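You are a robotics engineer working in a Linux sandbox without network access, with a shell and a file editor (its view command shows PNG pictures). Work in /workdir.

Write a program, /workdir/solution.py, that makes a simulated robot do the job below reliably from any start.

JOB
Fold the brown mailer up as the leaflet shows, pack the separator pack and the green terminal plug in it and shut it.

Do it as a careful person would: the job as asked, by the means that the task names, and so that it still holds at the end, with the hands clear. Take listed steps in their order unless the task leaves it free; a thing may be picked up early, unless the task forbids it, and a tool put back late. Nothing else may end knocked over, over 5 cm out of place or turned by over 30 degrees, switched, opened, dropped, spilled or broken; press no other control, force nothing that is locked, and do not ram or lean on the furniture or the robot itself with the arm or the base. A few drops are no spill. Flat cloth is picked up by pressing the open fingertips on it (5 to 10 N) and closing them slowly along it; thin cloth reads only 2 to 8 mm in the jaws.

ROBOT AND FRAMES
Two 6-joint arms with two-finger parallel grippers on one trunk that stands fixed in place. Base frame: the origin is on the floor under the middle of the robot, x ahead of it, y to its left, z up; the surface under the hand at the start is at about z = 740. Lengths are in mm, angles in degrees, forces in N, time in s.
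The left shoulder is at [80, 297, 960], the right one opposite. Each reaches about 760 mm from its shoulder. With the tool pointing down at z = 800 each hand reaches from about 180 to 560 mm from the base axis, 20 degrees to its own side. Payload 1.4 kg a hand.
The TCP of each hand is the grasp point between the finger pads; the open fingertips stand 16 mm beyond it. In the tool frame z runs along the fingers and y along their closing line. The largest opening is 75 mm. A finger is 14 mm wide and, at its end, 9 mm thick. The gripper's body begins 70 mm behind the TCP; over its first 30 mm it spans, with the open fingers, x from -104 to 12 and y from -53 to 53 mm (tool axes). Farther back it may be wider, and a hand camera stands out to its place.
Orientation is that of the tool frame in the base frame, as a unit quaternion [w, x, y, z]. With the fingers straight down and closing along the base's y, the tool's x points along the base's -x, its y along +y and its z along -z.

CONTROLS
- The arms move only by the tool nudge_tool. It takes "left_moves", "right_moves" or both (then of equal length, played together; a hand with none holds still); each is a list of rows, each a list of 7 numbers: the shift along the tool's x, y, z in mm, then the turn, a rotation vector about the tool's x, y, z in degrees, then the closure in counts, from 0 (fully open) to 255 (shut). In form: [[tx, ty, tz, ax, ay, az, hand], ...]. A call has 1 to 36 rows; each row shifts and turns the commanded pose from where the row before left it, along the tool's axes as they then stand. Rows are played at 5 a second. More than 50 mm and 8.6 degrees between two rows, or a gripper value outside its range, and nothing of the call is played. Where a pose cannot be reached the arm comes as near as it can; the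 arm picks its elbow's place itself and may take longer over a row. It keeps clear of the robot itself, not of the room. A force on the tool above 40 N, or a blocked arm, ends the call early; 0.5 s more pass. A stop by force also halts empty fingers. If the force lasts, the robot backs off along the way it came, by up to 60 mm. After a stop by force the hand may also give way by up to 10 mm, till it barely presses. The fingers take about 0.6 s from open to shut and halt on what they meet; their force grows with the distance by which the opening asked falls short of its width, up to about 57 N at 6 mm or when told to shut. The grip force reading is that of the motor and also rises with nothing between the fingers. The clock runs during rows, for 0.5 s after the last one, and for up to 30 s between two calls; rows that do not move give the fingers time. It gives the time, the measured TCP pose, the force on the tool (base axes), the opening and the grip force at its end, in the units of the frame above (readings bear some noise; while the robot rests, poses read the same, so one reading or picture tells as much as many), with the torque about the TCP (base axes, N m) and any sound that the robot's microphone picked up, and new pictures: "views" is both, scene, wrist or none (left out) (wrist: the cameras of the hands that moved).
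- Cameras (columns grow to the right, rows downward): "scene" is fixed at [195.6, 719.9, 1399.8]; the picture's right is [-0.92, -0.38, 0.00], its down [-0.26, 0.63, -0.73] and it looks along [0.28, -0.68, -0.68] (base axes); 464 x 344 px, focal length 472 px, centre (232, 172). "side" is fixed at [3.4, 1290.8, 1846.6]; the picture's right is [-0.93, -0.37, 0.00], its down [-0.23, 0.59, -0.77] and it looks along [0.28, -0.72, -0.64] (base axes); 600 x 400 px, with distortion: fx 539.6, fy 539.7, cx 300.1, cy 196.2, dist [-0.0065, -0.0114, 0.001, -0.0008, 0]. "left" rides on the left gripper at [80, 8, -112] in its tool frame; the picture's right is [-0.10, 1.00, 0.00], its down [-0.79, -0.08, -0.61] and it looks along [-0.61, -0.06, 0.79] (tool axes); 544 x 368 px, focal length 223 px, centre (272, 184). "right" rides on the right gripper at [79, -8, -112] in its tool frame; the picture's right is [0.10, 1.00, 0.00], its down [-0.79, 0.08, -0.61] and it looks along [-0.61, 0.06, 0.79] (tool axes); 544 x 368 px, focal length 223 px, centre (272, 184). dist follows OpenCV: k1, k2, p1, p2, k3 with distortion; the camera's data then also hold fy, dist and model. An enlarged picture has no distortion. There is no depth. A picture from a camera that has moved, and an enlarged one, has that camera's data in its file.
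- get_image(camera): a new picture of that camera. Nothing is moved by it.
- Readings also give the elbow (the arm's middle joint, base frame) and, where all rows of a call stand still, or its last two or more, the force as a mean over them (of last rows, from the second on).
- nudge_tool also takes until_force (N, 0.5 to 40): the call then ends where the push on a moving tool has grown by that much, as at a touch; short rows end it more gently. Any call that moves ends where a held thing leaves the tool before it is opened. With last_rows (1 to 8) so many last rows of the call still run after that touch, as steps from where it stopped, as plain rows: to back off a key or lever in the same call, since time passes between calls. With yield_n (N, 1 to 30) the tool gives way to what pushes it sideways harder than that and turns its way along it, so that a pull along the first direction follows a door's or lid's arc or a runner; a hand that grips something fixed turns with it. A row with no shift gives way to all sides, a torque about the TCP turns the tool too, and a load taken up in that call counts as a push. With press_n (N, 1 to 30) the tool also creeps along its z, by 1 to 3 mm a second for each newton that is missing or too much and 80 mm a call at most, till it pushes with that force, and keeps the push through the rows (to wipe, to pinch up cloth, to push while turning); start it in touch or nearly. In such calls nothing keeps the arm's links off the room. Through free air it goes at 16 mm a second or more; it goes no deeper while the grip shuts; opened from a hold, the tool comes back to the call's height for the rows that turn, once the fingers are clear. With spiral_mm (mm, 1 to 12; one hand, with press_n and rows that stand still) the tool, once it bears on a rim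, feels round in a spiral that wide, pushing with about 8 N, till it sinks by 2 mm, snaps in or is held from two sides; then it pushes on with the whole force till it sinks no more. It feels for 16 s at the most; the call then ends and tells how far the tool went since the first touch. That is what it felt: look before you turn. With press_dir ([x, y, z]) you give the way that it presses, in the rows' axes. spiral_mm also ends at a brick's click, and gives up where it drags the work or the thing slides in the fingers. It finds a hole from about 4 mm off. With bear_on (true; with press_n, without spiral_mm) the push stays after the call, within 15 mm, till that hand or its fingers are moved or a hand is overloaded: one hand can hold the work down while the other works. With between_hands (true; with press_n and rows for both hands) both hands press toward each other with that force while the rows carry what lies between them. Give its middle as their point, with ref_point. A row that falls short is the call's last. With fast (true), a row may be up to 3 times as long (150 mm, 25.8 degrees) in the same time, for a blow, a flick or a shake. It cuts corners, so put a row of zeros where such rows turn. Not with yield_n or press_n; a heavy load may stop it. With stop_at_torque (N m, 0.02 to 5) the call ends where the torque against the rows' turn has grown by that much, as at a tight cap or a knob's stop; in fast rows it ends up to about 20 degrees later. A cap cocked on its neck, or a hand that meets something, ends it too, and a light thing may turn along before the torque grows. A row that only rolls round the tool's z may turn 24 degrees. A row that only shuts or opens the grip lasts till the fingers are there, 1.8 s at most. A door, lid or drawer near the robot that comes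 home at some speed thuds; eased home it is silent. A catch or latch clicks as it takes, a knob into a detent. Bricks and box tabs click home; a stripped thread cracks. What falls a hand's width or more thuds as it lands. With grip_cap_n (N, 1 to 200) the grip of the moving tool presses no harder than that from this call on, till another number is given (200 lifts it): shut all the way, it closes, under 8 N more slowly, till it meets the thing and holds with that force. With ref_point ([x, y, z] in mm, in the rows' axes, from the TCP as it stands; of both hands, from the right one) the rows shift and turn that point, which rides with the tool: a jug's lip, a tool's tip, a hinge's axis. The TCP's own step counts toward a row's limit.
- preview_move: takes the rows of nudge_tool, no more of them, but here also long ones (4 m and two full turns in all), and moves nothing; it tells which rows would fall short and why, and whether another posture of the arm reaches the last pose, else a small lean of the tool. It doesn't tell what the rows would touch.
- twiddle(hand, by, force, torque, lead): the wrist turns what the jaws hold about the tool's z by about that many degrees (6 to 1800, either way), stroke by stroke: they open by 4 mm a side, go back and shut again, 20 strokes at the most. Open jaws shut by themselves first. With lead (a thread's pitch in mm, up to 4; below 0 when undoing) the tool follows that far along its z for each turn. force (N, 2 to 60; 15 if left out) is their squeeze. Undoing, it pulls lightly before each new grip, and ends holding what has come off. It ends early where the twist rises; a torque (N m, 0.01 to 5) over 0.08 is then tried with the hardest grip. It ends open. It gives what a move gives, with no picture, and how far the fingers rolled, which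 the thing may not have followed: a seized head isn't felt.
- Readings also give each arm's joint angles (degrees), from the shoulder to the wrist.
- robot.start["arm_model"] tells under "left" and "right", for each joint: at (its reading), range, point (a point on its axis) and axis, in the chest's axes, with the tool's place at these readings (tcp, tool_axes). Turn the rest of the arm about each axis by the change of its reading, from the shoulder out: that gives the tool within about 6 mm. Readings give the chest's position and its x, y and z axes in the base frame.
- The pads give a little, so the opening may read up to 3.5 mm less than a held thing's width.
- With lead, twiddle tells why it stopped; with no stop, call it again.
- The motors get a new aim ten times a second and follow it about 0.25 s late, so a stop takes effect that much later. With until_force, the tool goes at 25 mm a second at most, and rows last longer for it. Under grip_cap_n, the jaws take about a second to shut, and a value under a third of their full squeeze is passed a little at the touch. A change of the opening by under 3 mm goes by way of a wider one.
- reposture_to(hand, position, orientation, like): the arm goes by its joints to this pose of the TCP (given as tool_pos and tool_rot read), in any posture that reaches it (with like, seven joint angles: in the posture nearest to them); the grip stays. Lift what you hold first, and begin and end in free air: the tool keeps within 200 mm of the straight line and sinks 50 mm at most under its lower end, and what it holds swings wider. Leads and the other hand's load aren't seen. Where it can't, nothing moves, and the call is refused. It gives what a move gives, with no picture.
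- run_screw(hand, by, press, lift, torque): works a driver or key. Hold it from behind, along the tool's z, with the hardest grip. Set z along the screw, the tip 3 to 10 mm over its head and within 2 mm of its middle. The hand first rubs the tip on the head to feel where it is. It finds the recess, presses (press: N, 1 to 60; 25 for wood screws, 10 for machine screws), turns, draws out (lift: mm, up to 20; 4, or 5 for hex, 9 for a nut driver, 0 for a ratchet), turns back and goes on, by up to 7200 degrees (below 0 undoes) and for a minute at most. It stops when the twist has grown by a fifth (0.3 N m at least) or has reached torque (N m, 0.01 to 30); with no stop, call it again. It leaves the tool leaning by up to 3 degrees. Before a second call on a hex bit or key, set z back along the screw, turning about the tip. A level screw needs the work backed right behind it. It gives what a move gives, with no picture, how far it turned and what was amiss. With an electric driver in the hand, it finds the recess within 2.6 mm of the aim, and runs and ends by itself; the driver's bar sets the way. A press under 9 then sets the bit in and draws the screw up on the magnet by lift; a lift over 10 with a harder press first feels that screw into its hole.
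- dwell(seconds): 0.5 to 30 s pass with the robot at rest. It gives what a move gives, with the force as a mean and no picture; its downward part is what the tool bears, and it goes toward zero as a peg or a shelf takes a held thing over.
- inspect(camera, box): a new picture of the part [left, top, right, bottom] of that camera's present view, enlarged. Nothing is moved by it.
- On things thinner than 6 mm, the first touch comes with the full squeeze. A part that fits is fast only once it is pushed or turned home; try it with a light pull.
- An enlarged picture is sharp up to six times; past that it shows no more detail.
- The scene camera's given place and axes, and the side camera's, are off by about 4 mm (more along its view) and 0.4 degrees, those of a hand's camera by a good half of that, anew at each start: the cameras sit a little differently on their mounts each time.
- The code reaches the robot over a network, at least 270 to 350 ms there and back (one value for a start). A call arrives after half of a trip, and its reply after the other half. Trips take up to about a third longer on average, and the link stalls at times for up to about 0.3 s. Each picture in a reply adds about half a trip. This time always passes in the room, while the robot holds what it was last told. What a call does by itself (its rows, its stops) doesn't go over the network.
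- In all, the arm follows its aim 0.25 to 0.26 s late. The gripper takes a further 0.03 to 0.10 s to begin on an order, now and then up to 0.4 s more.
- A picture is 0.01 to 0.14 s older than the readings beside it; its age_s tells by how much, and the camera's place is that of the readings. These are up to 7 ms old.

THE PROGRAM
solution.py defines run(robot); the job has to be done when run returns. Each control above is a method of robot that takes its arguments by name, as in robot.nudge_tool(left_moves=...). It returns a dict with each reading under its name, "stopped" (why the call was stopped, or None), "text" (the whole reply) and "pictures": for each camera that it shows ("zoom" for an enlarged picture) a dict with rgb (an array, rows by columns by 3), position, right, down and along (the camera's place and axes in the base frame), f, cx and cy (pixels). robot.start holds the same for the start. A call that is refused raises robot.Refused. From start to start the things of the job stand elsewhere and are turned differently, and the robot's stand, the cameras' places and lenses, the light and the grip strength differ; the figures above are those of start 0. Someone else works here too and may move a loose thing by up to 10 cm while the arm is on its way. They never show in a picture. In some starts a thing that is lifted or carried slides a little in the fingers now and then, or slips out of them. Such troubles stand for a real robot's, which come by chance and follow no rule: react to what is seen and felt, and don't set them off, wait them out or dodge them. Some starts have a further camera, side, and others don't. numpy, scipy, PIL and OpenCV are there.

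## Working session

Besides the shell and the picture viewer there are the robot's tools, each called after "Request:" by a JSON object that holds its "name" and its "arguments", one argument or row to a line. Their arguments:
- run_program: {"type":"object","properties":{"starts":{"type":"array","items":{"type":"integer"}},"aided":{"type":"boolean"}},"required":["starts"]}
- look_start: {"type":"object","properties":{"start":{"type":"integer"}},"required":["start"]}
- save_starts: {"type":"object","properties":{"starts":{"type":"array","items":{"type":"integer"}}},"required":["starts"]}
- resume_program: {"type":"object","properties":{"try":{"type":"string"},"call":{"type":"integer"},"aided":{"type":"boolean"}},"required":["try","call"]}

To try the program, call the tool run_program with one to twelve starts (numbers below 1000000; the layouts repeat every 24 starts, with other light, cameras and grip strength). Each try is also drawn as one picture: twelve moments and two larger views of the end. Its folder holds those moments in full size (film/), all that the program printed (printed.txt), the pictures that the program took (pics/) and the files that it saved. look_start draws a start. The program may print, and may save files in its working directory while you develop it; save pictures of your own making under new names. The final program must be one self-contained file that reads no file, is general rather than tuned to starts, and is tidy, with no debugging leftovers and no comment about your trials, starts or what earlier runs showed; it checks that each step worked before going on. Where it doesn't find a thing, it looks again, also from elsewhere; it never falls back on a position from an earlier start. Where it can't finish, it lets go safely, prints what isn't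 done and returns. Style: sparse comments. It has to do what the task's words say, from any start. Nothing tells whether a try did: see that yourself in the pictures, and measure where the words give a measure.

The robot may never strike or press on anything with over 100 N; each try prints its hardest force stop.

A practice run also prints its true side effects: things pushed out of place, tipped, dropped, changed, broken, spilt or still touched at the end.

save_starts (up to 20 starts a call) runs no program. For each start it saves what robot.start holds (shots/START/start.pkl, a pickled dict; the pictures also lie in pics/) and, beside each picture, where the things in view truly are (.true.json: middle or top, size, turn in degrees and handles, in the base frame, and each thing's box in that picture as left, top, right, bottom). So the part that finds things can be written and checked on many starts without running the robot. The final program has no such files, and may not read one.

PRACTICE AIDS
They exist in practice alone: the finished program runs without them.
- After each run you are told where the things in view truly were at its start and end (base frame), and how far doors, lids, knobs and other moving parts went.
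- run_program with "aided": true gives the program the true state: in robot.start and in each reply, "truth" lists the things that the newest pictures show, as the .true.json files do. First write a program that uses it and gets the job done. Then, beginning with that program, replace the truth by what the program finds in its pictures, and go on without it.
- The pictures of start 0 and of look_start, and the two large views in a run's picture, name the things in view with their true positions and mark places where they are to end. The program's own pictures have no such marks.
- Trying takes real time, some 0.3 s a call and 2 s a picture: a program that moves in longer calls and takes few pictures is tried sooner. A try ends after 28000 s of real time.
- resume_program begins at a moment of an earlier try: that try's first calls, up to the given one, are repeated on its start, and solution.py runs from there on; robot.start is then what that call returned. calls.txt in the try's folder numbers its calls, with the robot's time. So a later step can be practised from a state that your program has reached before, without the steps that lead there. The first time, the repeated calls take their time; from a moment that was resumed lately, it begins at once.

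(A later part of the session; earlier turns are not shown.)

```bash
cd /workdir; ls; wc -l src/*.py steps.py dev.py tools/*.py; cat solution.py; cat steps.py
```

```text
__pycache__
cal22.pkl
cal22_left.pkl
cal22_right.pkl
dev.py
hand.py
lib.py
pics
runs
shots
solution.py
src
start0
steps.py
tools
view
  353 src/a_base.py
   46 src/b_box.py
  267 src/c_vision.py
   69 src/c_wpush.py
   74 src/d_skills.py
  431 src/e_job.py
   32 steps.py
  118 dev.py
   25 tools/armchk.py
   11 tools/bar.py
   53 tools/calib0.py
   34 tools/calib1.py
   39 tools/clear.py
   82 tools/dry.py
   29 tools/geo.py
   12 tools/marg.py
   10 tools/mont.py
   24 tools/opt.py
   24 tools/ov.py
   13 tools/reach.py
   12 tools/sheet.py
   14 tools/stiff.py
   17 tools/top.py
 1789 total
exec(open('/workdir/dev.py').read())
def prelude(J):
    A=J.arms
    for h in HANDS: A[h].resync(); sync(A,h)
    retruth(J)
def run(robot):
    J=devjob(robot); J.restore('071_start22','tuck')
    guard(J,prelude,shut)
def start(J):
    n=J.survey(); J.M=Map(J.box,J.robot.start); print(n,J.box.origin-J.M.T.origin); J.slide(FLAT_SPOT); J.mark('slid')
def flat(J):
    J.aside(*HANDS)
    for h in ('left','right'):
        J.hold(OTHER[h],125,0,(0,30))
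        J.pry(h,h+' inner wall',5,270,15); J.pry(h,h+' back ear',80,270,22)
        J.rise(OTHER[h]); J.aside(*HANDS)
    J.mark('pried')
def ears(J):
    for h in ('right','left'):
        J.hold(OTHER[h],48,5,(0,20))
        J.crease(h,h+' back ear',84,178); J.rise(OTHER[h]); J.aside(*HANDS)
    J.mark('ears')
def front(J):
    J.cam='scene'; J.tip_back(); J.mark('tipped'); J.raise_front(); J.mark('front')
    J.turn_front_ear('right'); J.mark('fear')
def walls(J):
    J.raise_back(); J.mark('back')
def roll(J):
    J.cam='right'; J.roll_side('right'); J.clamp_side('right'); J.mark('locked')
def second(J):
    J.cam='left'; J.leave_back_ear(); J.turn_front_ear('left',(270,22,275)); J.mark('lfear'); J.roll_side('left'); J.mark('box')
def wings(J):
    J.cam='scene'
    J.leave_side('left'); J.watch_lid('left'); J.look('left',free=['back wall','lid']); J.carry('right',PACK_SPOT); J.leave_side('right'); J.watch_lid('right')
    J.clamp_lid('right'); J.fold_wing('left'); J.leave_lid('right'); J.watch_lid('right'); J.mark('wing')
    J.clamp_lid('left'); J.fold_wing('right'); J.mark('wings')
def tuck(J):
    J.cam='scene'; J.bend_tuck(); J.mark('tuck')
def shut(J):
    J.cam='scene'; J.shut(); J.mark('shut')
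```

```bash
cd /workdir; cat src/a_base.py src/b_box.py
```

```text
"""Folds a roll-end mailer, packs two things in it and shuts it."""
import re
from collections import namedtuple

import cv2
import numpy as np
from scipy.ndimage import map_coordinates
from scipy.spatial.transform import Rotation

TABLE = 740.0
HANDS = ("left", "right")
SIDE = {"left": -1, "right": 1}
OTHER = {"left": "right", "right": "left"}
OPEN, SHUT = 0, 255
UP = np.array([0.0, 0.0, 1.0])
DOWN = np.diag([-1.0, 1.0, -1.0])


class Trouble(Exception):
    pass


class Stopped(Trouble):
    pass


def sin(a):
    return np.sin(np.radians(a))


def cos(a):
    return np.cos(np.radians(a))


def wrap(a):
    return (a + 180) % 360 - 180


def azimuth(d):
    return np.degrees(np.arctan2(d[1], d[0]))


def rot(vector):
    return cv2.Rodrigues(np.radians(np.array(vector, float)))[0]


def unrot(R):
    return np.degrees(cv2.Rodrigues(np.array(R, float))[0][:, 0])


def rx(a):
    return rot([a, 0, 0])


def ry(a):
    return rot([0, a, 0])


def rz(a):
    return rot([0, 0, a])


def gap(width):
    return float(np.clip(255 * (1 - width / 75), 0, 255))


class Frame:
    """An origin and axes in the base frame; mirrored axes turn a right hand's moves into a left hand's."""

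    def __init__(self, origin, R):
        self.origin, self.R = np.array(origin, float), R

    def __call__(self, x, y, z):
        return self.origin + self.R @ [x, y, z]

    def local(self, p):
        return (p - self.origin) @ self.R

    def sub(self, x, y, turn=0, z=0):
        return Frame(self(x, y, z), self.R @ rz(turn))

    def side(self, hand):
        return Frame(self.origin, self.R @ np.diag([SIDE[hand], 1.0, 1.0]))

    def tool(self, camera, lean=0, toward=None, first=np.eye(3)):
        """Fingers down, the camera at an azimuth, the hand leaning toward an azimuth (the camera's if none)."""
        toward = camera if toward is None else toward
        R = self.R @ first @ rz(toward) @ ry(lean) @ rz(camera - toward + 180) @ DOWN
        return R * [1, np.sign(np.linalg.det(R)), 1]


WORLD = Frame([0, 0, TABLE], np.eye(3))

# ---------------------------------------------------------------- arms

JOINT_SIGN = {"left": np.array([-1.0, 1, 1, 1, 1, 1]), "right": np.array([1.0, 1, 1, 1, -1, -1])}
JOINT_ZERO = np.array([0.0, 0, 90, 90, 90, 0])
JOINT_LOW = np.array([-148.0, -88, 2, -88, 2, -118])
JOINT_HIGH = np.array([173.0, 118, 175, 88, 178, 118])
JOINT_AXIS = np.array([[0.0, 0, 1], [0, 1, 0], [0, 1, 0], [0, 1, 0], [1, 0, 0], [0, 0, 1]])
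JOINT_POINT = np.array([[0.0, 0, 0], [20, 0, 960], [20, 0, 1224], [265, 0, 1284], [265, 0, 1210], [265, 0, 1210]])
JOINT_STIFFNESS = np.array([80.0, 80, 80, 10, 10, 10])
JOINT_FRICTION = np.array([0.32, 1.1, 0.55, 0.6, 0.7, 0.47])
JOINT_MIDDLE = np.array([20.0, 30, 100, 35, 90, 0])
TIP_AT_ZERO = np.array([221.0, 0, 1027.7])
FOOT = {"left": np.array([60.0, 300, 0]), "right": np.array([60.0, -300, 0])}
TIP = np.array([0.0, 0, 16])


def forward(hand, q):
    """The fingertips' pose, and each joint's point and axis."""
    R, t, points, axes = np.eye(3), FOOT[hand], [], []
    for axis, point, sign, a in zip(JOINT_AXIS, JOINT_POINT, JOINT_SIGN[hand], q - JOINT_ZERO):
        points.append(R @ point + t)
        axes.append(R @ axis * sign)
        Q = rot(axis * a * sign)
        t = t + R @ (point - Q @ point)
        R = R @ Q
    return R @ TIP_AT_ZERO + t, R @ DOWN, np.array(points), np.array(axes)


def inverse(hand, p, R):
    """The joint angles for a pose of the fingertips, and their least margin in degrees."""
    G = R @ DOWN
    wrist = p - FOOT[hand] + G @ (JOINT_POINT[4] - TIP_AT_ZERO)
    a1 = azimuth(wrist)
    M = rz(-a1) @ G
    pitch, a5, a6 = np.degrees([np.arctan2(M[0, 2], M[2, 2]), -np.arcsin(np.clip(M[1, 2], -1, 1)),
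                                np.arctan2(M[1, 0], M[1, 1])])
    r = np.hypot(*wrist[:2]) + 74 * sin(pitch) - 20
    z = wrist[2] + 74 * cos(pitch) - 960
    upper, fore = 264, np.hypot(245, 60)
    c = (r * r + z * z - upper ** 2 - fore ** 2) / (2 * upper * fore)
    bend = np.degrees(np.arccos(np.clip(c, -1, 1)))
    a2 = azimuth([z, r]) - azimuth([upper + fore * cos(bend), fore * sin(bend)])
    a3 = bend - azimuth([60, 245])
    q = np.array([a1, a2, a3, pitch - a2 - a3, a5, a6]) * JOINT_SIGN[hand] + JOINT_ZERO
    return q, min((q - JOINT_LOW).min(), (JOINT_HIGH - q).min(), bend - 12 - 100 * max(c - 1, 0))


def torques(points, axes, at, force):
    return np.einsum("ij,ij->i", axes, np.cross(at - points, force)) / 1000


def weight_torques(hand, q):
    p, R, points, axes = forward(hand, q)
    links = [((points[1] + points[2]) / 2, 1.3, 2), ((points[2] + points[3]) / 2, 1.0, 3),
             ((points[3] + points[4]) / 2, 0.45, 4), (points[4] + R @ [0, 0, 20], 0.4, 5),
             (p + R @ [-35, 0, -111], 0.7, 6)]
    return sum(torques(points, axes, c, -9.81 * m * UP) * (np.arange(6) < n) for c, m, n in links)


def error_terms(hand, q):
    """What a joint's reading is off by is a sum of these: an offset, a flex and a gain."""
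    return np.array([np.ones(6), weight_torques(hand, q), np.radians(q - JOINT_MIDDLE)])


Aim = namedtuple("Aim", "p R grip force at", defaults=(None, None, None, (0, 0, 0), (0, 0, 0)))


class Arm:
    """Turns true fingertip poses into commands that allow for the joints' errors, friction and softness."""

    def __init__(self, name, reading):
        self.name, self.drift = name, np.zeros(6)
        self.errors, self.camera_error = np.zeros((3, 6)), np.zeros(6)
        self.read(reading)
        self.aim = Aim(grip=gap(self.width))
        self.resync()

    def read(self, reading):
        w, x, y, z = reading[self.name + "_tool_rot"]
        R = Rotation.from_quat([x, y, z, w]).as_matrix()
        self.measured = np.array(reading[self.name + "_tool_pos"]) + R @ TIP, R
        self.q = inverse(self.name, *self.measured)[0]
        self.width = reading[self.name + "_grip_width"]
        self.force = np.array(reading[self.name + "_force"])

    def resync(self):
        self.command, self.q_aim = self.measured, self.q
        self.aim = Aim(*self.pose(), self.aim.grip)

    def error(self, q):
        return (self.errors * error_terms(self.name, q)).sum(0)

    def pose(self):
        return forward(self.name, self.q + self.error(self.q))[:2]

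    def recalibrate(self, errors, camera_error):
        self.errors, self.camera_error = errors, camera_error
        p, R = forward(self.name, self.q_aim + self.error(self.q_aim))[:2]
        self.aim = self.aim._replace(p=p, R=R)

    def solve(self, aim):
        true, margin = inverse(self.name, aim.p, aim.R)
        q = true - self.error(true - self.error(true))
        return true, q, min(margin, (q - JOINT_LOW).min() - 2, (JOINT_HIGH - q).min() - 2)

    def steps(self, aims, step, turn, swing):
        last, out = self.aim, []
        for aim in aims:
            aim = Aim(*(old if new is None else new for old, new in zip(last, aim)))
            w, push = unrot(last.R.T @ aim.R), np.subtract(aim.force, last.force)
            n = max(np.linalg.norm(aim.p - last.p) / step, np.linalg.norm(w) / turn, np.linalg.norm(push) / 4, 1)
            if swing:
                start, end = (inverse(self.name, a.p, a.R)[0] for a in (last, aim))
                n = max(n, np.abs(end - start).max() / turn)
            n = int(np.ceil(n - 1e-6))
            for t in np.arange(1, n + 1) / n:
                p, R = last.p + (aim.p - last.p) * t, last.R @ rot(w * t)
                if swing and t < 1:
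                    p, R = forward(self.name, start + (end - start) * t)[:2]
                out.append(Aim(p, R, aim.grip, last.force + push * t, aim.at))
            last = aim
        return out

    def commands(self, steps):
        q_last, drift, out = self.q_aim, self.drift, []
        for aim in steps:
            true, q, margin = self.solve(aim)
            if margin < 0:
                raise Trouble(f"the {self.name} hand cannot reach {aim.p.round()}")
            drift, q_last = np.clip(drift + (q - q_last) / 0.25, -1, 1), q
            free = max(0, 1 - np.linalg.norm(aim.force) / 6)
            give = np.degrees(torques(*forward(self.name, true)[2:], aim.p + aim.at, aim.force) / JOINT_STIFFNESS)
            out.append(np.clip(q + free * drift * JOINT_FRICTION + give, JOINT_LOW + 1.5, JOINT_HIGH - 1.5))
        return out, q_last, drift

    def rows(self, joints, grips):
        (p, R), out = self.command, []
        for q, grip in zip(joints, grips):
            P, Q = forward(self.name, q)[:2]
            shift = R.T @ (P - Q @ TIP - p + R @ TIP)
            out.append([*map(float, shift), *map(float, unrot(R.T @ Q)), int(round(grip))])
            p, R = P, Q
        return out, (p, R)


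class Arms:
    def __init__(self, robot):
        self.robot, self.reply, self.heard, self.adrift = robot, robot.start, "", set()
        self.arm = {h: Arm(h, robot.start) for h in HANDS}

    def __getitem__(self, hand):
        return self.arm[hand]

    def take(self, reply):
        self.reply = reply
        self.heard += " ".join(line for line in reply["text"].lower().splitlines() if "sound" in line or "heard" in line)
        for arm in self.arm.values():
            arm.read(reply)

    def play(self, joints, grips, check=True, slippery=False, **options):
        """Plays joint commands, halving any step that is too long for one row."""
        for _ in range(4):
            rows = {h: self[h].rows(joints[h], grips[h])[0] for h in joints}
            sizes = np.array([[np.linalg.norm(np.divide(r[:6], [48, 48, 48, 8.2, 8.2, 8.2])) for r in v] for v in rows.values()])
            for i in np.flatnonzero(sizes.max(0) > 1)[::-1]:
                for h in joints:
                    before = joints[h][i - 1] if i else inverse(h, *self[h].command)[0]
                    joints[h].insert(i, (before + joints[h][i]) / 2)
                    grips[h].insert(i, grips[h][i])
            if sizes.max() <= 1:
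                break
        for i in range(0, sizes.shape[1], 36):
            parts = {h: self[h].rows(joints[h][i:i + 36], grips[h][i:i + 36]) for h in joints}
            moves = {h + "_moves": part[0] for h, part in parts.items()}
            text = self.robot.preview_move(**moves)["text"] if check else ""
            if "fall short" in text:
                if i:
                    self.hold_still(joints)
                raise Trouble(text)
            self.take(self.robot.nudge_tool(**moves, **options))
            for h, part in parts.items():
                self[h].command = part[1]
                self[h].aim = self[h].aim._replace(grip=part[0][-1][6])
            if slippery and "left the tool" in (self.reply["stopped"] or ""):
                done = i + int(re.search(r"row (\d+)", self.reply["stopped"])[1]) - 1
                rest = {h: (joints[h][done:], grips[h][done:]) if h in joints else
                        ([inverse(h, *arm.command)[0]] * (sizes.shape[1] - done), [arm.aim.grip] * (sizes.shape[1] - done))
                        for h, arm in self.arm.items()}
                for arm in self.arm.values():
                    arm.command = arm.measured
                self.adrift = set(HANDS)
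                return self.play(*({h: rest[h][k] for h in HANDS} for k in (0, 1)), False, True)
            if self.reply["stopped"]:
                for arm in self.arm.values():
                    arm.resync()
                self.adrift = set(HANDS)
                raise Stopped(self.reply["stopped"])

    def reaches(self, hand, aim, margin=3):
        """Whether the joints and the robot's own body allow a pose."""
        arm = self[hand]
        if arm.solve(aim)[2] < margin:
            return False
        rows = arm.rows(arm.commands([aim])[0], [arm.aim.grip])[0]
        return "fall short" not in self.robot.preview_move(**{hand + "_moves": rows})["text"]

    def anchor(self, hand):
        """Rows are relative and a stop leaves their origin in doubt; this sets it anew, in free air."""
        p, R = self[hand].command
        self.take(self.robot.reposture_to(hand=hand, position=(p - R @ TIP).tolist(), like=list(self.reply[hand + "_joint angles"]),
                                          orientation=np.roll(Rotation.from_matrix(R).as_quat(), 1).tolist()))
        self.adrift.discard(hand)

    def hold_still(self, hands):
        for h in hands:
            command = self[h].command
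            self[h].resync()
            self[h].command = command

    def move(self, paths, step=25, turn=6, wait=0, swing=False, **options):
        steps = {h: self[h].steps(aims, step, turn, swing) for h, aims in paths.items()}
        count = max(map(len, steps.values())) + wait
        steps = {h: s + s[-1:] * (count - len(s)) for h, s in steps.items()}
        plans = {h: self[h].commands(s) for h, s in steps.items()}
        self.play({h: plan[0] for h, plan in plans.items()}, {h: [a.grip for a in s] for h, s in steps.items()}, **options)
        for h, plan in plans.items():
            self[h].aim, self[h].q_aim, self[h].drift = steps[h][-1], *plan[1:]

    def go(self, hand, *aims, **options):
        self.move({hand: aims}, **options)

    def settle(self, *hands, tolerance=1.5, tries=3):
        """Nudges joints that friction has left short of their aim."""
        for _ in range(tries):
            joints = {}
            for arm in map(self.arm.get, hands):
                if np.linalg.norm(arm.pose()[0] - arm.aim.p) > tolerance:
                    lead, short = inverse(arm.name, *arm.command)[0] - arm.q, arm.q_aim - arm.q
                    off, way = np.abs(short) > 0.17, np.sign(short)
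                    extra = np.clip(way * lead - np.abs(short) + 0.2, JOINT_FRICTION, 2 * JOINT_FRICTION)
                    joints[arm.name] = [np.where(off, arm.q_aim + way * extra, arm.q + lead / 2)]
                    arm.drift = np.where(off, way, arm.drift)
            if not joints:
                break
            self.play(joints, {h: [self[h].aim.grip] for h in joints}, check=False)

    def insist(self, hand, most=9, tolerance=1.5):
        """Pushes harder, up to a force, where a load holds the hand off its aim."""
        arm = self[hand]
        for _ in range(3):
            short = arm.aim.p - arm.pose()[0]
            if np.linalg.norm(short) < tolerance:
                break
            points, axes = forward(hand, arm.q)[2:]
            J = np.cross(axes, arm.aim.p - points)
            force = arm.aim.force + np.linalg.solve(J.T / JOINT_STIFFNESS @ J / 1000, short)
            self.go(hand, Aim(force=force * min(1, most / np.linalg.norm(force))), wait=1, check=False)

    def dwell(self, seconds):
        self.take(self.robot.dwell(seconds=seconds))

# ---------------------------------------------------------------- the mailer

# In the mailer's frame x runs to its right and y toward the lid.
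CARD = 1.5
HALF_WIDTH, HALF_DEPTH, HEIGHT = 85.6, 53.4, 60.0
Panel = namedtuple("Panel", "parent hinge heading outline")


def both_halves(half):
    return half + [(-x, y) for x, y in half[::-1]]


def make_panels():
    ear = [(83.4, 55.3), (129, 55.3), (132.7, 59), (132.7, 96), (108, 109.7), (83.4, 111.3)]
    panels = {
        "base": Panel(None, (0, 0), 0, both_halves([(85.6, -53.4), (85.6, 53.4)])),
        "front wall": Panel("base", (0, -53.4), 270, both_halves([(4, -102.7), (9, -106.7), (11, -113), (83.4, -113), (83.4, -53.4)])),
        "back wall": Panel("base", (0, 53.4), 90, both_halves([(83.4, 53.4), (83.4, 113.5)])),
        "lid": Panel("back wall", (0, 113.5), 90, both_halves([(77.8, 113.5), (77.8, 218)])),
        "tuck flap": Panel("lid", (0, 218), 90, both_halves([(73.5, 218), (73.5, 249), (71.5, 258.5), (66.5, 266), (59, 270.5), (51, 272)])),
    }
    for hand, s in SIDE.items():
        for name, parent, x, outline in (
                ("front ear", "front wall", 83.4, [(x, -y) for x, y in ear[::-1]]),
                ("back ear", "back wall", 83.4, ear),
                ("outer wall", "base", 85.6, [(85.6, -54), (145.9, -54), (145.9, 54), (85.6, 54)]),
                ("wall top", hand + " outer wall", 145.9, [(145.9, -51.3), (150.6, -51.3), (150.6, 51.3), (145.9, 51.3)]),
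                ("inner wall", hand + " wall top", 150.6, [(150.6, -51.3), (208.8, -48.8), (208.8, 48.8), (150.6, 51.3)]),
                ("lid wing", "lid", 77.8, [(77.8, 115), (84, 115), (95, 120), (103, 126), (112, 135), (121, 146), (129.4, 159),
                                           (129.4, 194.5), (77.8, 212.5)])):
            panels[f"{hand} {name}"] = Panel(parent, (s * x, 0), 90 - 90 * s, [(s * x, y) for x, y in outline[::s]])
    return panels


PANELS = make_panels()


def unfold(frame, angles):
    """For each panel, the frame that takes its flat outline to where it stands."""
    frames = {None: frame.sub(0, 0, z=CARD / 2)}
    for name, panel in PANELS.items():
        parent, pivot = frames[panel.parent], np.array([*panel.hinge, 0])
        Q = rot(np.array([sin(panel.heading), -cos(panel.heading), 0]) * angles.get(name, 0))
        frames[name] = Frame(parent(*(pivot - Q @ pivot)), parent.R @ Q)
    return frames
```

```bash
cd /workdir; cat src/c_vision.py src/c_wpush.py
```

```text
# ---------------------------------------------------------------- seeing

class View:
    """A picture, the pose of its camera, and its colours measured against the table's."""

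    def __init__(self, picture, arm=None):
        self.f, self.centre = picture["f"], np.array([picture["cx"], picture["cy"]]) - 0.5
        self.camera = Frame(picture["position"], np.array([picture[k] for k in ("right", "down", "along")]).T)
        self.size = np.array(picture["rgb"].shape[1::-1])
        r, g, b = np.log(cv2.GaussianBlur(picture["rgb"].astype(np.float32), (0, 0), 0.7) + 10).transpose(2, 0, 1)
        light, warm, green = (r + g + b) / 3, r - b, g - (r + b) / 2
        bright = light > np.percentile(light, 70)
        table = bright & (warm <= np.percentile(warm[bright], 40))
        self.light, self.warm, self.green = (c - np.median(c[table]) for c in (light, warm, green))
        self.card = (self.warm > 0.27) & (self.green < 0.12 + 0.15 * self.warm)
        self.bare = (np.abs(self.warm) < 0.2) & (self.light > -0.7)
        if arm:
            p, R = arm.measured
            self.hand, self.q, self.terms = arm.name, arm.q, error_terms(arm.name, arm.q)
            self.mount = Frame((self.camera.origin - p) @ R, R.T @ self.camera.R)
            self.camera = self.placed(arm.errors, arm.camera_error)
        self.nominal = self.camera

    def placed(self, errors, camera_error):
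        p, R = forward(self.hand, self.q + (errors * self.terms).sum(0))[:2]
        return Frame(p + R @ (self.mount.origin + camera_error[:3]), R @ rot(camera_error[3:]) @ self.mount.R)

    def project(self, points, camera=None):
        d = (camera or self.camera).local(points)
        return d[..., :2] / np.maximum(d[..., 2:], 1) * self.f + self.centre

    def rays(self, pixels):
        return np.c_[(pixels - self.centre) / self.f, np.ones(len(pixels))] @ self.camera.R.T

    def shows(self, pixels, border=2):
        return ((pixels >= border) & (pixels < self.size - 1 - border)).all(-1)

    def sample(self, image, pixels):
        return map_coordinates(image.astype(np.float32), [pixels[..., 1], pixels[..., 0]], order=1, mode="nearest")


def edge_samples():
    """Points along the panels' edges and along the slots and slits: owner, place, tangent, whether in a slit."""
    samples, names = [], list(PANELS)
    for i, panel in enumerate(PANELS.values()):
        corners = np.array([(x, y, 0) for x, y in panel.outline])
        for a, b in zip(corners, np.roll(corners, -1, 0)):
            length = np.linalg.norm(b - a)
            for t in np.linspace(0, 1, int(length / 4) + 2)[1:-1] if length > 7 else ():
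                p = a + (b - a) * t
                if abs(p[0]) < 208 or not 15 < abs(p[1]) < 41:
                    samples.append((i, p, (b - a) / length, False))
    for hand, s in SIDE.items():
        for end, k in (("front", -1), ("back", 1)):
            samples += [(0, (s * 81.2, k * y, 0), (0, 1, 0), True) for y in range(21, 37, 3)]
            samples += [(names.index(f"{hand} {end} ear"), (s * x, k * 54.7, 0), (1, 0, 0), True) for x in range(90, 128, 4)]
    return map(np.array, zip(*samples))


def panel_masks():
    masks = np.zeros((len(PANELS), 600, 600), np.uint8)
    for mask, panel in zip(masks, PANELS.values()):
        cv2.fillPoly(mask, [np.round((np.array(panel.outline) + 300) * 16).astype(np.int32)], 1, shift=4)
    return masks.astype(bool)


EDGE_OWNER, EDGE_POINTS, EDGE_TANGENTS, EDGE_SLIT = edge_samples()
INNER, OUTLINE, SLIT = range(3)
MASKS = panel_masks()


class Shape:
    """The mailer at a pose with its hinges at given angles."""

    def __init__(self, frame, angles):
        frames = unfold(frame, angles)
        self.origins, self.axes = (np.array([getattr(frames[n], k) for n in PANELS]) for k in ("origin", "R"))
        self.points = self.origins[EDGE_OWNER] + np.einsum("nij,nj->ni", self.axes[EDGE_OWNER], EDGE_POINTS)

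    def hit(self, view, pixels):
        """The nearest panel at each pixel, or -1."""
        start = np.einsum("pi,pij->pj", view.camera.origin - self.origins, self.axes)[:, None]
        way = view.rays(pixels) @ self.axes
        depth = -start[..., 2] / np.where(way[..., 2] == 0, 1e-9, way[..., 2])
        x, y = np.clip(start[..., :2] + way[..., :2] * depth[..., None] + 300.5, 0, 599).astype(int).transpose(2, 0, 1)
        depth = np.where(MASKS[np.arange(len(PANELS))[:, None], y, x] & (depth > 0), depth, np.inf)
        return np.where(np.isfinite(depth.min(0)), depth.argmin(0), -1)

    def edges(self, view):
        """The edge samples in sight: their numbers, pixels, outward normals and kinds."""
        pixels = view.project(self.points)
        along = view.project(self.points + np.einsum("nij,nj->ni", self.axes[EDGE_OWNER], EDGE_TANGENTS)) - pixels
        normals = along[:, ::-1] * [1, -1] / (np.linalg.norm(along, axis=1, keepdims=True) + 1e-9)
        ahead, behind = (self.hit(view, pixels + s * normals) for s in (2.5, -2.5))
        normals[ahead == EDGE_OWNER] *= -1
        beyond = np.where(ahead == EDGE_OWNER, behind, ahead)
        far = self.hit(view, pixels + 5 * normals)
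        level = np.abs((self.axes[beyond, :, 2] * self.axes[EDGE_OWNER, :, 2]).sum(1))
        outline = (beyond < 0) & (far < 0)
        edge = ((ahead == EDGE_OWNER) != (behind == EDGE_OWNER)) & (outline | (beyond >= 0) & (level < 0.85))
        slit = ((ahead == EDGE_OWNER) | (behind == EDGE_OWNER)) & (beyond >= 0) & (level > 0.998)
        seen = np.where(EDGE_SLIT, slit, edge) & view.shows(pixels)
        return np.flatnonzero(seen), pixels[seen], normals[seen], np.where(EDGE_SLIT, SLIT, outline)[seen]


def find_edges(view, pixels, normals, kinds, reach):
    """Looks along each normal for the edge; gives its offset in pixels and its strength, 1 for a plain one."""
    s = np.arange(-reach - 4.5, reach + 4.6, 0.5)
    line = pixels[:, None] + normals[:, None] * s[:, None]
    light, warm = view.sample(view.light, line), view.sample(view.warm, line)
    inside, outside, tone = np.s_[:, 4:-14], np.s_[:, 14:-4], warm + light / 2
    rise, fade = light[outside] - light[inside], warm[inside] - warm[outside]
    on_table = (light[outside] > -1) & (rise > 0) & (warm[inside] > 0.27) & (warm[outside] < 0.3)
    on_card = np.minimum(warm[inside], warm[outside]) > 0.27
    banks = np.minimum(tone[:, :-18], tone[:, 18:])
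    dip = (banks - tone[:, 9:-9]) * (np.minimum(warm[:, :-18], warm[:, 18:]) > 0.27)
    strength = np.choose(kinds[:, None], [np.abs(rise) * on_card / 0.12, np.clip(fade, 0, 0.5) * on_table / 0.2, dip / 0.1])
    rows, best = np.arange(len(pixels)), np.argmax(strength * (1 - 0.3 * np.abs(s[9:-9]) / max(reach, 3)), 1)
    window = rows[:, None], best[:, None] + np.arange(18)
    step = np.diff(light)[window] * np.where(kinds == OUTLINE, 1, np.sign(rise[rows, best]))[:, None] * (np.abs(np.arange(18) - 8.5) < 5)
    hollow = banks[rows, best, None] - (tone[:, 1:] + tone[:, :-1])[window] / 2
    weight = np.maximum(np.where(kinds[:, None] == SLIT, hollow, step), 0) ** 2 + 1e-9
    return (weight * (s[window[1]] + 0.25)).sum(1) / weight.sum(1), strength[rows, best]


def carried_by(hinges):
    """Which edge samples move with any of these hinges."""
    moving = set(hinges)
    for name, panel in PANELS.items():
        if panel.parent in moving:
            moving.add(name)
    return np.array([name in moving for name in PANELS])[EDGE_OWNER]


def match(view, shape, reach, unsure=()):
    numbers, pixels, normals, kinds = shape.edges(view)
    offset, strength = find_edges(view, pixels, normals, kinds, reach)
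    found = (strength > 1) & ~carried_by(unsure)[numbers] & ((kinds != INNER) | (reach < 6))
    return numbers[found], (pixels + normals * offset[:, None])[found], normals[found]


def misfit(view, shape, matched, camera=None):
    numbers, pixels, normals = matched
    return ((view.project(shape.points[numbers], camera) - pixels) * normals).sum(1)


def find_blank(views):
    """The flat blank's frame, from a plan of the table that all views add to."""
    cell = 4
    x, y = np.meshgrid(np.arange(-100, 900, cell), np.arange(-560, 560, cell))
    grid = np.dstack([x, y, np.full(x.shape, TABLE)])
    plan, seen = np.zeros(x.shape, np.float32), np.ones(x.shape, np.float32)
    for view in views:
        pixels = view.project(grid)
        vote = view.sample(view.card.astype(np.float32) - view.bare, pixels) * view.shows(pixels)
        plan, seen = plan + vote, seen + np.abs(vote)
    blank = MASKS.any(0).astype(np.uint8)
    stencil = cv2.resize(2 * blank.astype(np.float32) - cv2.dilate(blank, np.ones((45, 45))), None, fx=1 / cell, fy=1 / cell, interpolation=cv2.INTER_AREA)
    middle, best = 300 / cell - 0.5, (-np.inf,)
    for turn in range(-180, 180, 4):
        turned = cv2.warpAffine(stencil, cv2.getRotationMatrix2D((middle, middle), -turn, 1), stencil.shape)
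        _, score, _, (i, j) = cv2.minMaxLoc(cv2.matchTemplate(plan / seen, turned, cv2.TM_CCORR))
        best = max(best, (score / np.abs(stencil).sum(), x[0, i] + middle * cell, y[j, 0] + middle * cell, turn))
    return WORLD.sub(*best[1:]), best[0]


def moved(frame, x):
    return Frame(frame.origin + x[:3], rot(x[3:6]) @ frame.R)


def refine(residuals, x, scale, rounds=2):
    """Robust least squares from x, with x itself as the residuals of the prior; gives the covariance too."""
    for _ in range(rounds):
        r = residuals(x)
        J = np.array([residuals(x + d) - r for d in np.eye(len(x)) * 1e-3]).T * 1e3
        step = np.zeros(len(x))
        for _ in range(5):
            weighted = J.T / (1 + ((r + J @ step) / scale) ** 2)
            covariance = np.linalg.inv(weighted @ J + np.eye(len(x)))
            step = -covariance @ (weighted @ r + x)
        x = x + step
    return x, covariance


def resect(view, shape):
    """Where the camera must be to see the shape as it does, and how firmly each direction is known."""
    start, x, spread = view.camera, np.zeros(6), 30
    for reach in (30, 20, 12, 6, 4, 3):
        matched = match(view, shape, reach)
        x, covariance = refine(lambda x: misfit(view, shape, matched, moved(start, x * spread)), x, reach / 6)
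        view.camera = moved(start, x * spread)
    close = np.abs(misfit(view, shape, matched)) < 1
    found, view.camera = view.camera, start
    return (found, covariance * spread ** 2 * 0.6) if close.sum() > max(45, 0.7 * len(close)) else None


def calibrate(arms, views, blank):
    """Fits the joints' errors, the cameras' mounts and the blank's pose to views of the flat blank."""
    spread = np.r_[[3.0] * 6, [1.0] * 6, [2.0] * 6, [2.0] * 3, [0.25] * 3]
    floor, sights = np.diag([0.7, 0.7, 0.7, 0.2, 0.2, 0.2]) ** 2, []
    for view in views:
        found = resect(view, Shape(blank, {}))
        if found:
            sights.append((view, found[0], np.linalg.cholesky(np.linalg.inv(found[1] + floor)).T))

    def unpack(x):
        parts = {h: (p[:18].reshape(3, 6), p[18:]) for h, p in zip(HANDS, x[3:].reshape(2, -1) * spread)}
        return blank.sub(*x[:3] * 30), parts

    def residuals(x):
        frame, parts = unpack(x)
        out = np.zeros((len(sights), 6))
        for row, (view, seen, weight) in zip(out, sights):
            camera = view.placed(*parts[view.hand])
            row[:] = weight @ np.r_[blank(*frame.local(camera.origin)) - seen.origin, unrot(blank.R @ frame.R.T @ camera.R @ seen.R.T)]
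        return out.ravel()

    x = np.zeros(3 + 2 * len(spread))
    for scale in (50, 10, 4):
        x = refine(residuals, x, scale, 1)[0]
    frame, parts = unpack(x)
    for hand, (errors, camera_error) in parts.items():
        arms[hand].recalibrate(errors, camera_error)
    for view in views:
        view.camera = view.nominal = view.placed(*parts[view.hand])
    good = np.linalg.norm(residuals(x).reshape(-1, 6), axis=1) < 7
    return frame, {h: int(sum(ok and s[0].hand == h for ok, s in zip(good, sights))) for h in HANDS}


def track(views, frame, angles, free=(), unsure=(), reaches=(5, 3), spread=15):
    """Refines the mailer's pose, the free hinges' angles and the cameras; gives how many edges fit, and their share."""
    x = np.zeros(3 + len(free) + 6 * len(views))
    starts = [view.nominal for view in views]

    def state(x):
        turned = {name: angles.get(name, 0) + 10 * a for name, a in zip(free, x[3:])}
        return frame.sub(*x[:3] * [spread, spread, spread / 2]), {**angles, **turned}

    def cameras(x):
        for start, e in zip(starts, x[3 + len(free):].reshape(-1, 6)):
            Q, arm = rot(0.4 * e[3:]), 130 * start.R[:, 2]
            yield Frame(start.origin + 1.2 * e[:3] + arm - Q @ arm, Q @ start.R)

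    def residuals(x):
        shape = Shape(*state(x))
        return np.concatenate([misfit(view, shape, m, c) for view, m, c in zip(views, matches, cameras(x))]) / 2

    for reach in reaches:
        matches = [match(view, Shape(*state(x)), reach, unsure) for view in views]
        x = refine(residuals, x, reach / 8)[0]
        for view, camera in zip(views, cameras(x)):
            view.camera = camera
    close = np.abs(residuals(x)) < 0.7
    return *state(x), int(close.sum()), close.mean() if len(close) else 0


def evidence(views, shape, hinge):
    """How well the pictures bear out the edges that move with this hinge."""
    wanted, score = carried_by([hinge]), 0
    for view in views:
        numbers, pixels, normals, kinds = shape.edges(view)
        hand = view.sample(view.warm + view.light, pixels - 3 * normals) < -0.9
        keep = wanted[numbers] & (kinds != SLIT) & ~hand
        offset, strength = find_edges(view, pixels[keep], normals[keep], kinds[keep], 1.5)
        score += (np.clip(strength / 1.6, 0, 1) * (np.abs(offset) < 2) - 0.4).sum()
    return score

# ---------------------------------------------------------------- sliding the flat blank

FRICTION_CENTRE, FRICTION_RADIUS = 70j, 140.0
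BLANK_HULL = np.array([complex(x, y) for x, y in both_halves([(133, -113), (211, -50), (211, 50), (130, 195), (65, 272)])])
Shove = namedtuple("Shove", "place out shifts turns")


def make_shoves():
    """Strokes of a fingertip in a corner of the blank, and how the blank follows; points are complex numbers."""
    shoves = []
    for s in (1, -1):
        for x, y, out, cone in ((138.5, -60, -45, 56), (138.5, 60, 45, 56), (79.5, 220, 50, 50), (215, 0, 0, 24),
                                (50, -119, -90, 24), (190, -56, -90, 24), (190, 56, 90, 24), (135.5, 177, 0, 20)):
            place, away = complex(s * x, y), complex(s * cos(out), sin(out))
            for off in np.linspace(-cone, cone, 1 + 2 * round(cone / 14)):
                push, arm = -away * np.exp(1j * np.radians(off)), place - FRICTION_CENTRE
                spin = (arm.conjugate() * push).imag / FRICTION_RADIUS ** 2 + 1e-9
                pole = FRICTION_CENTRE + 1j * push / spin
                for length in (8, 15, 25, 40, 60, 85, 120, 170):
                    turns = np.exp(1j * np.linspace(0, 1, 7) * np.sign(spin) * length / abs(place - pole))
                    if length < 100 or cone > 40:
                        shoves.append(Shove(place, away, pole * (1 - turns), turns))
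    return shoves


SHOVES = make_shoves()


def planar(frame):
    return complex(*frame.origin[:2]), complex(*frame.R[:2, 0])


def reach_cost(hand, points):
    r = np.abs(points - complex(*FOOT[hand][:2]))
    return np.where((points.real > 240) & (r > 220) & (r < 570), np.maximum(r - 400, 0) / 15, np.inf).max(-1)


def plan_shove(box, goal, keep_off=(), beam=40):
    """The first of a few strokes that bring the blank nearest to the goal, and the hand for it."""
    places, shifts, turns = (np.array([getattr(s, k) for s in SHOVES]) for k in ("place", "shifts", "turns"))
    shifts, turns = shifts[:, ::3], turns[:, ::3]
    effort = 14 + np.abs(shifts[:, -1] + (turns[:, -1] - 1) * places) / 25
    (at, heading), (goal_at, goal_heading) = planar(box), planar(goal)
    far = max((at + heading * BLANK_HULL).real.max(), goal_at.real + 280) + 3
    at, heading, spent, first, best = np.array([at]), np.array([heading]), np.zeros(1), None, (np.inf, None, None)
    for _ in range(5):
        ats, headings = at[:, None, None] + heading[:, None, None] * shifts, heading[:, None, None] * turns
        reach = np.array([reach_cost(h, ats + headings * places[:, None]) for h in HANDS])
        hull = ats[..., 1:, None] + headings[..., 1:, None] * BLANK_HULL
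        centre = ats[..., -1] + headings[..., -1] * FRICTION_CENTRE
        cost = spent[:, None] + effort + reach.min(0) + 3 * np.maximum(hull.real.max((-1, -2)) - far, 0) + np.maximum(340 - centre.real, 0)
        for thing in keep_off:
            cost += np.maximum(90 - np.abs(hull - thing).min((-1, -2)), 0)
        miss = np.hypot(np.abs(centre - goal_at - goal_heading * FRICTION_CENTRE), 170 * np.angle(headings[..., -1] / goal_heading))
        i, j = np.unravel_index(np.argsort((cost + 1.5 * miss).ravel())[:beam], cost.shape)
        first = [(SHOVES[b], HANDS[reach[:, a, b].argmin()]) if first is None else first[a] for a, b in zip(i, j)]
        at, heading, spent = ats[i, j, -1], headings[i, j, -1], cost[i, j]
        score = spent + 4 * miss[i, j]
        if score.min() < best[0]:
            best = score.min(), *first[score.argmin()]
    return best[1:]


def reaching(hand, p, camera=0, least=0):
    """Fingers down at a point, the camera outward, the hand leaning toward its shoulder as far as it must."""
    side = WORLD.sub(0, 0, -90).side(hand)
    way = (FOOT[hand] - p) @ side.R
    return side.tool(camera, np.clip((np.hypot(*way[:2]) - 450) / 3.2, least, 50), azimuth(way))
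```

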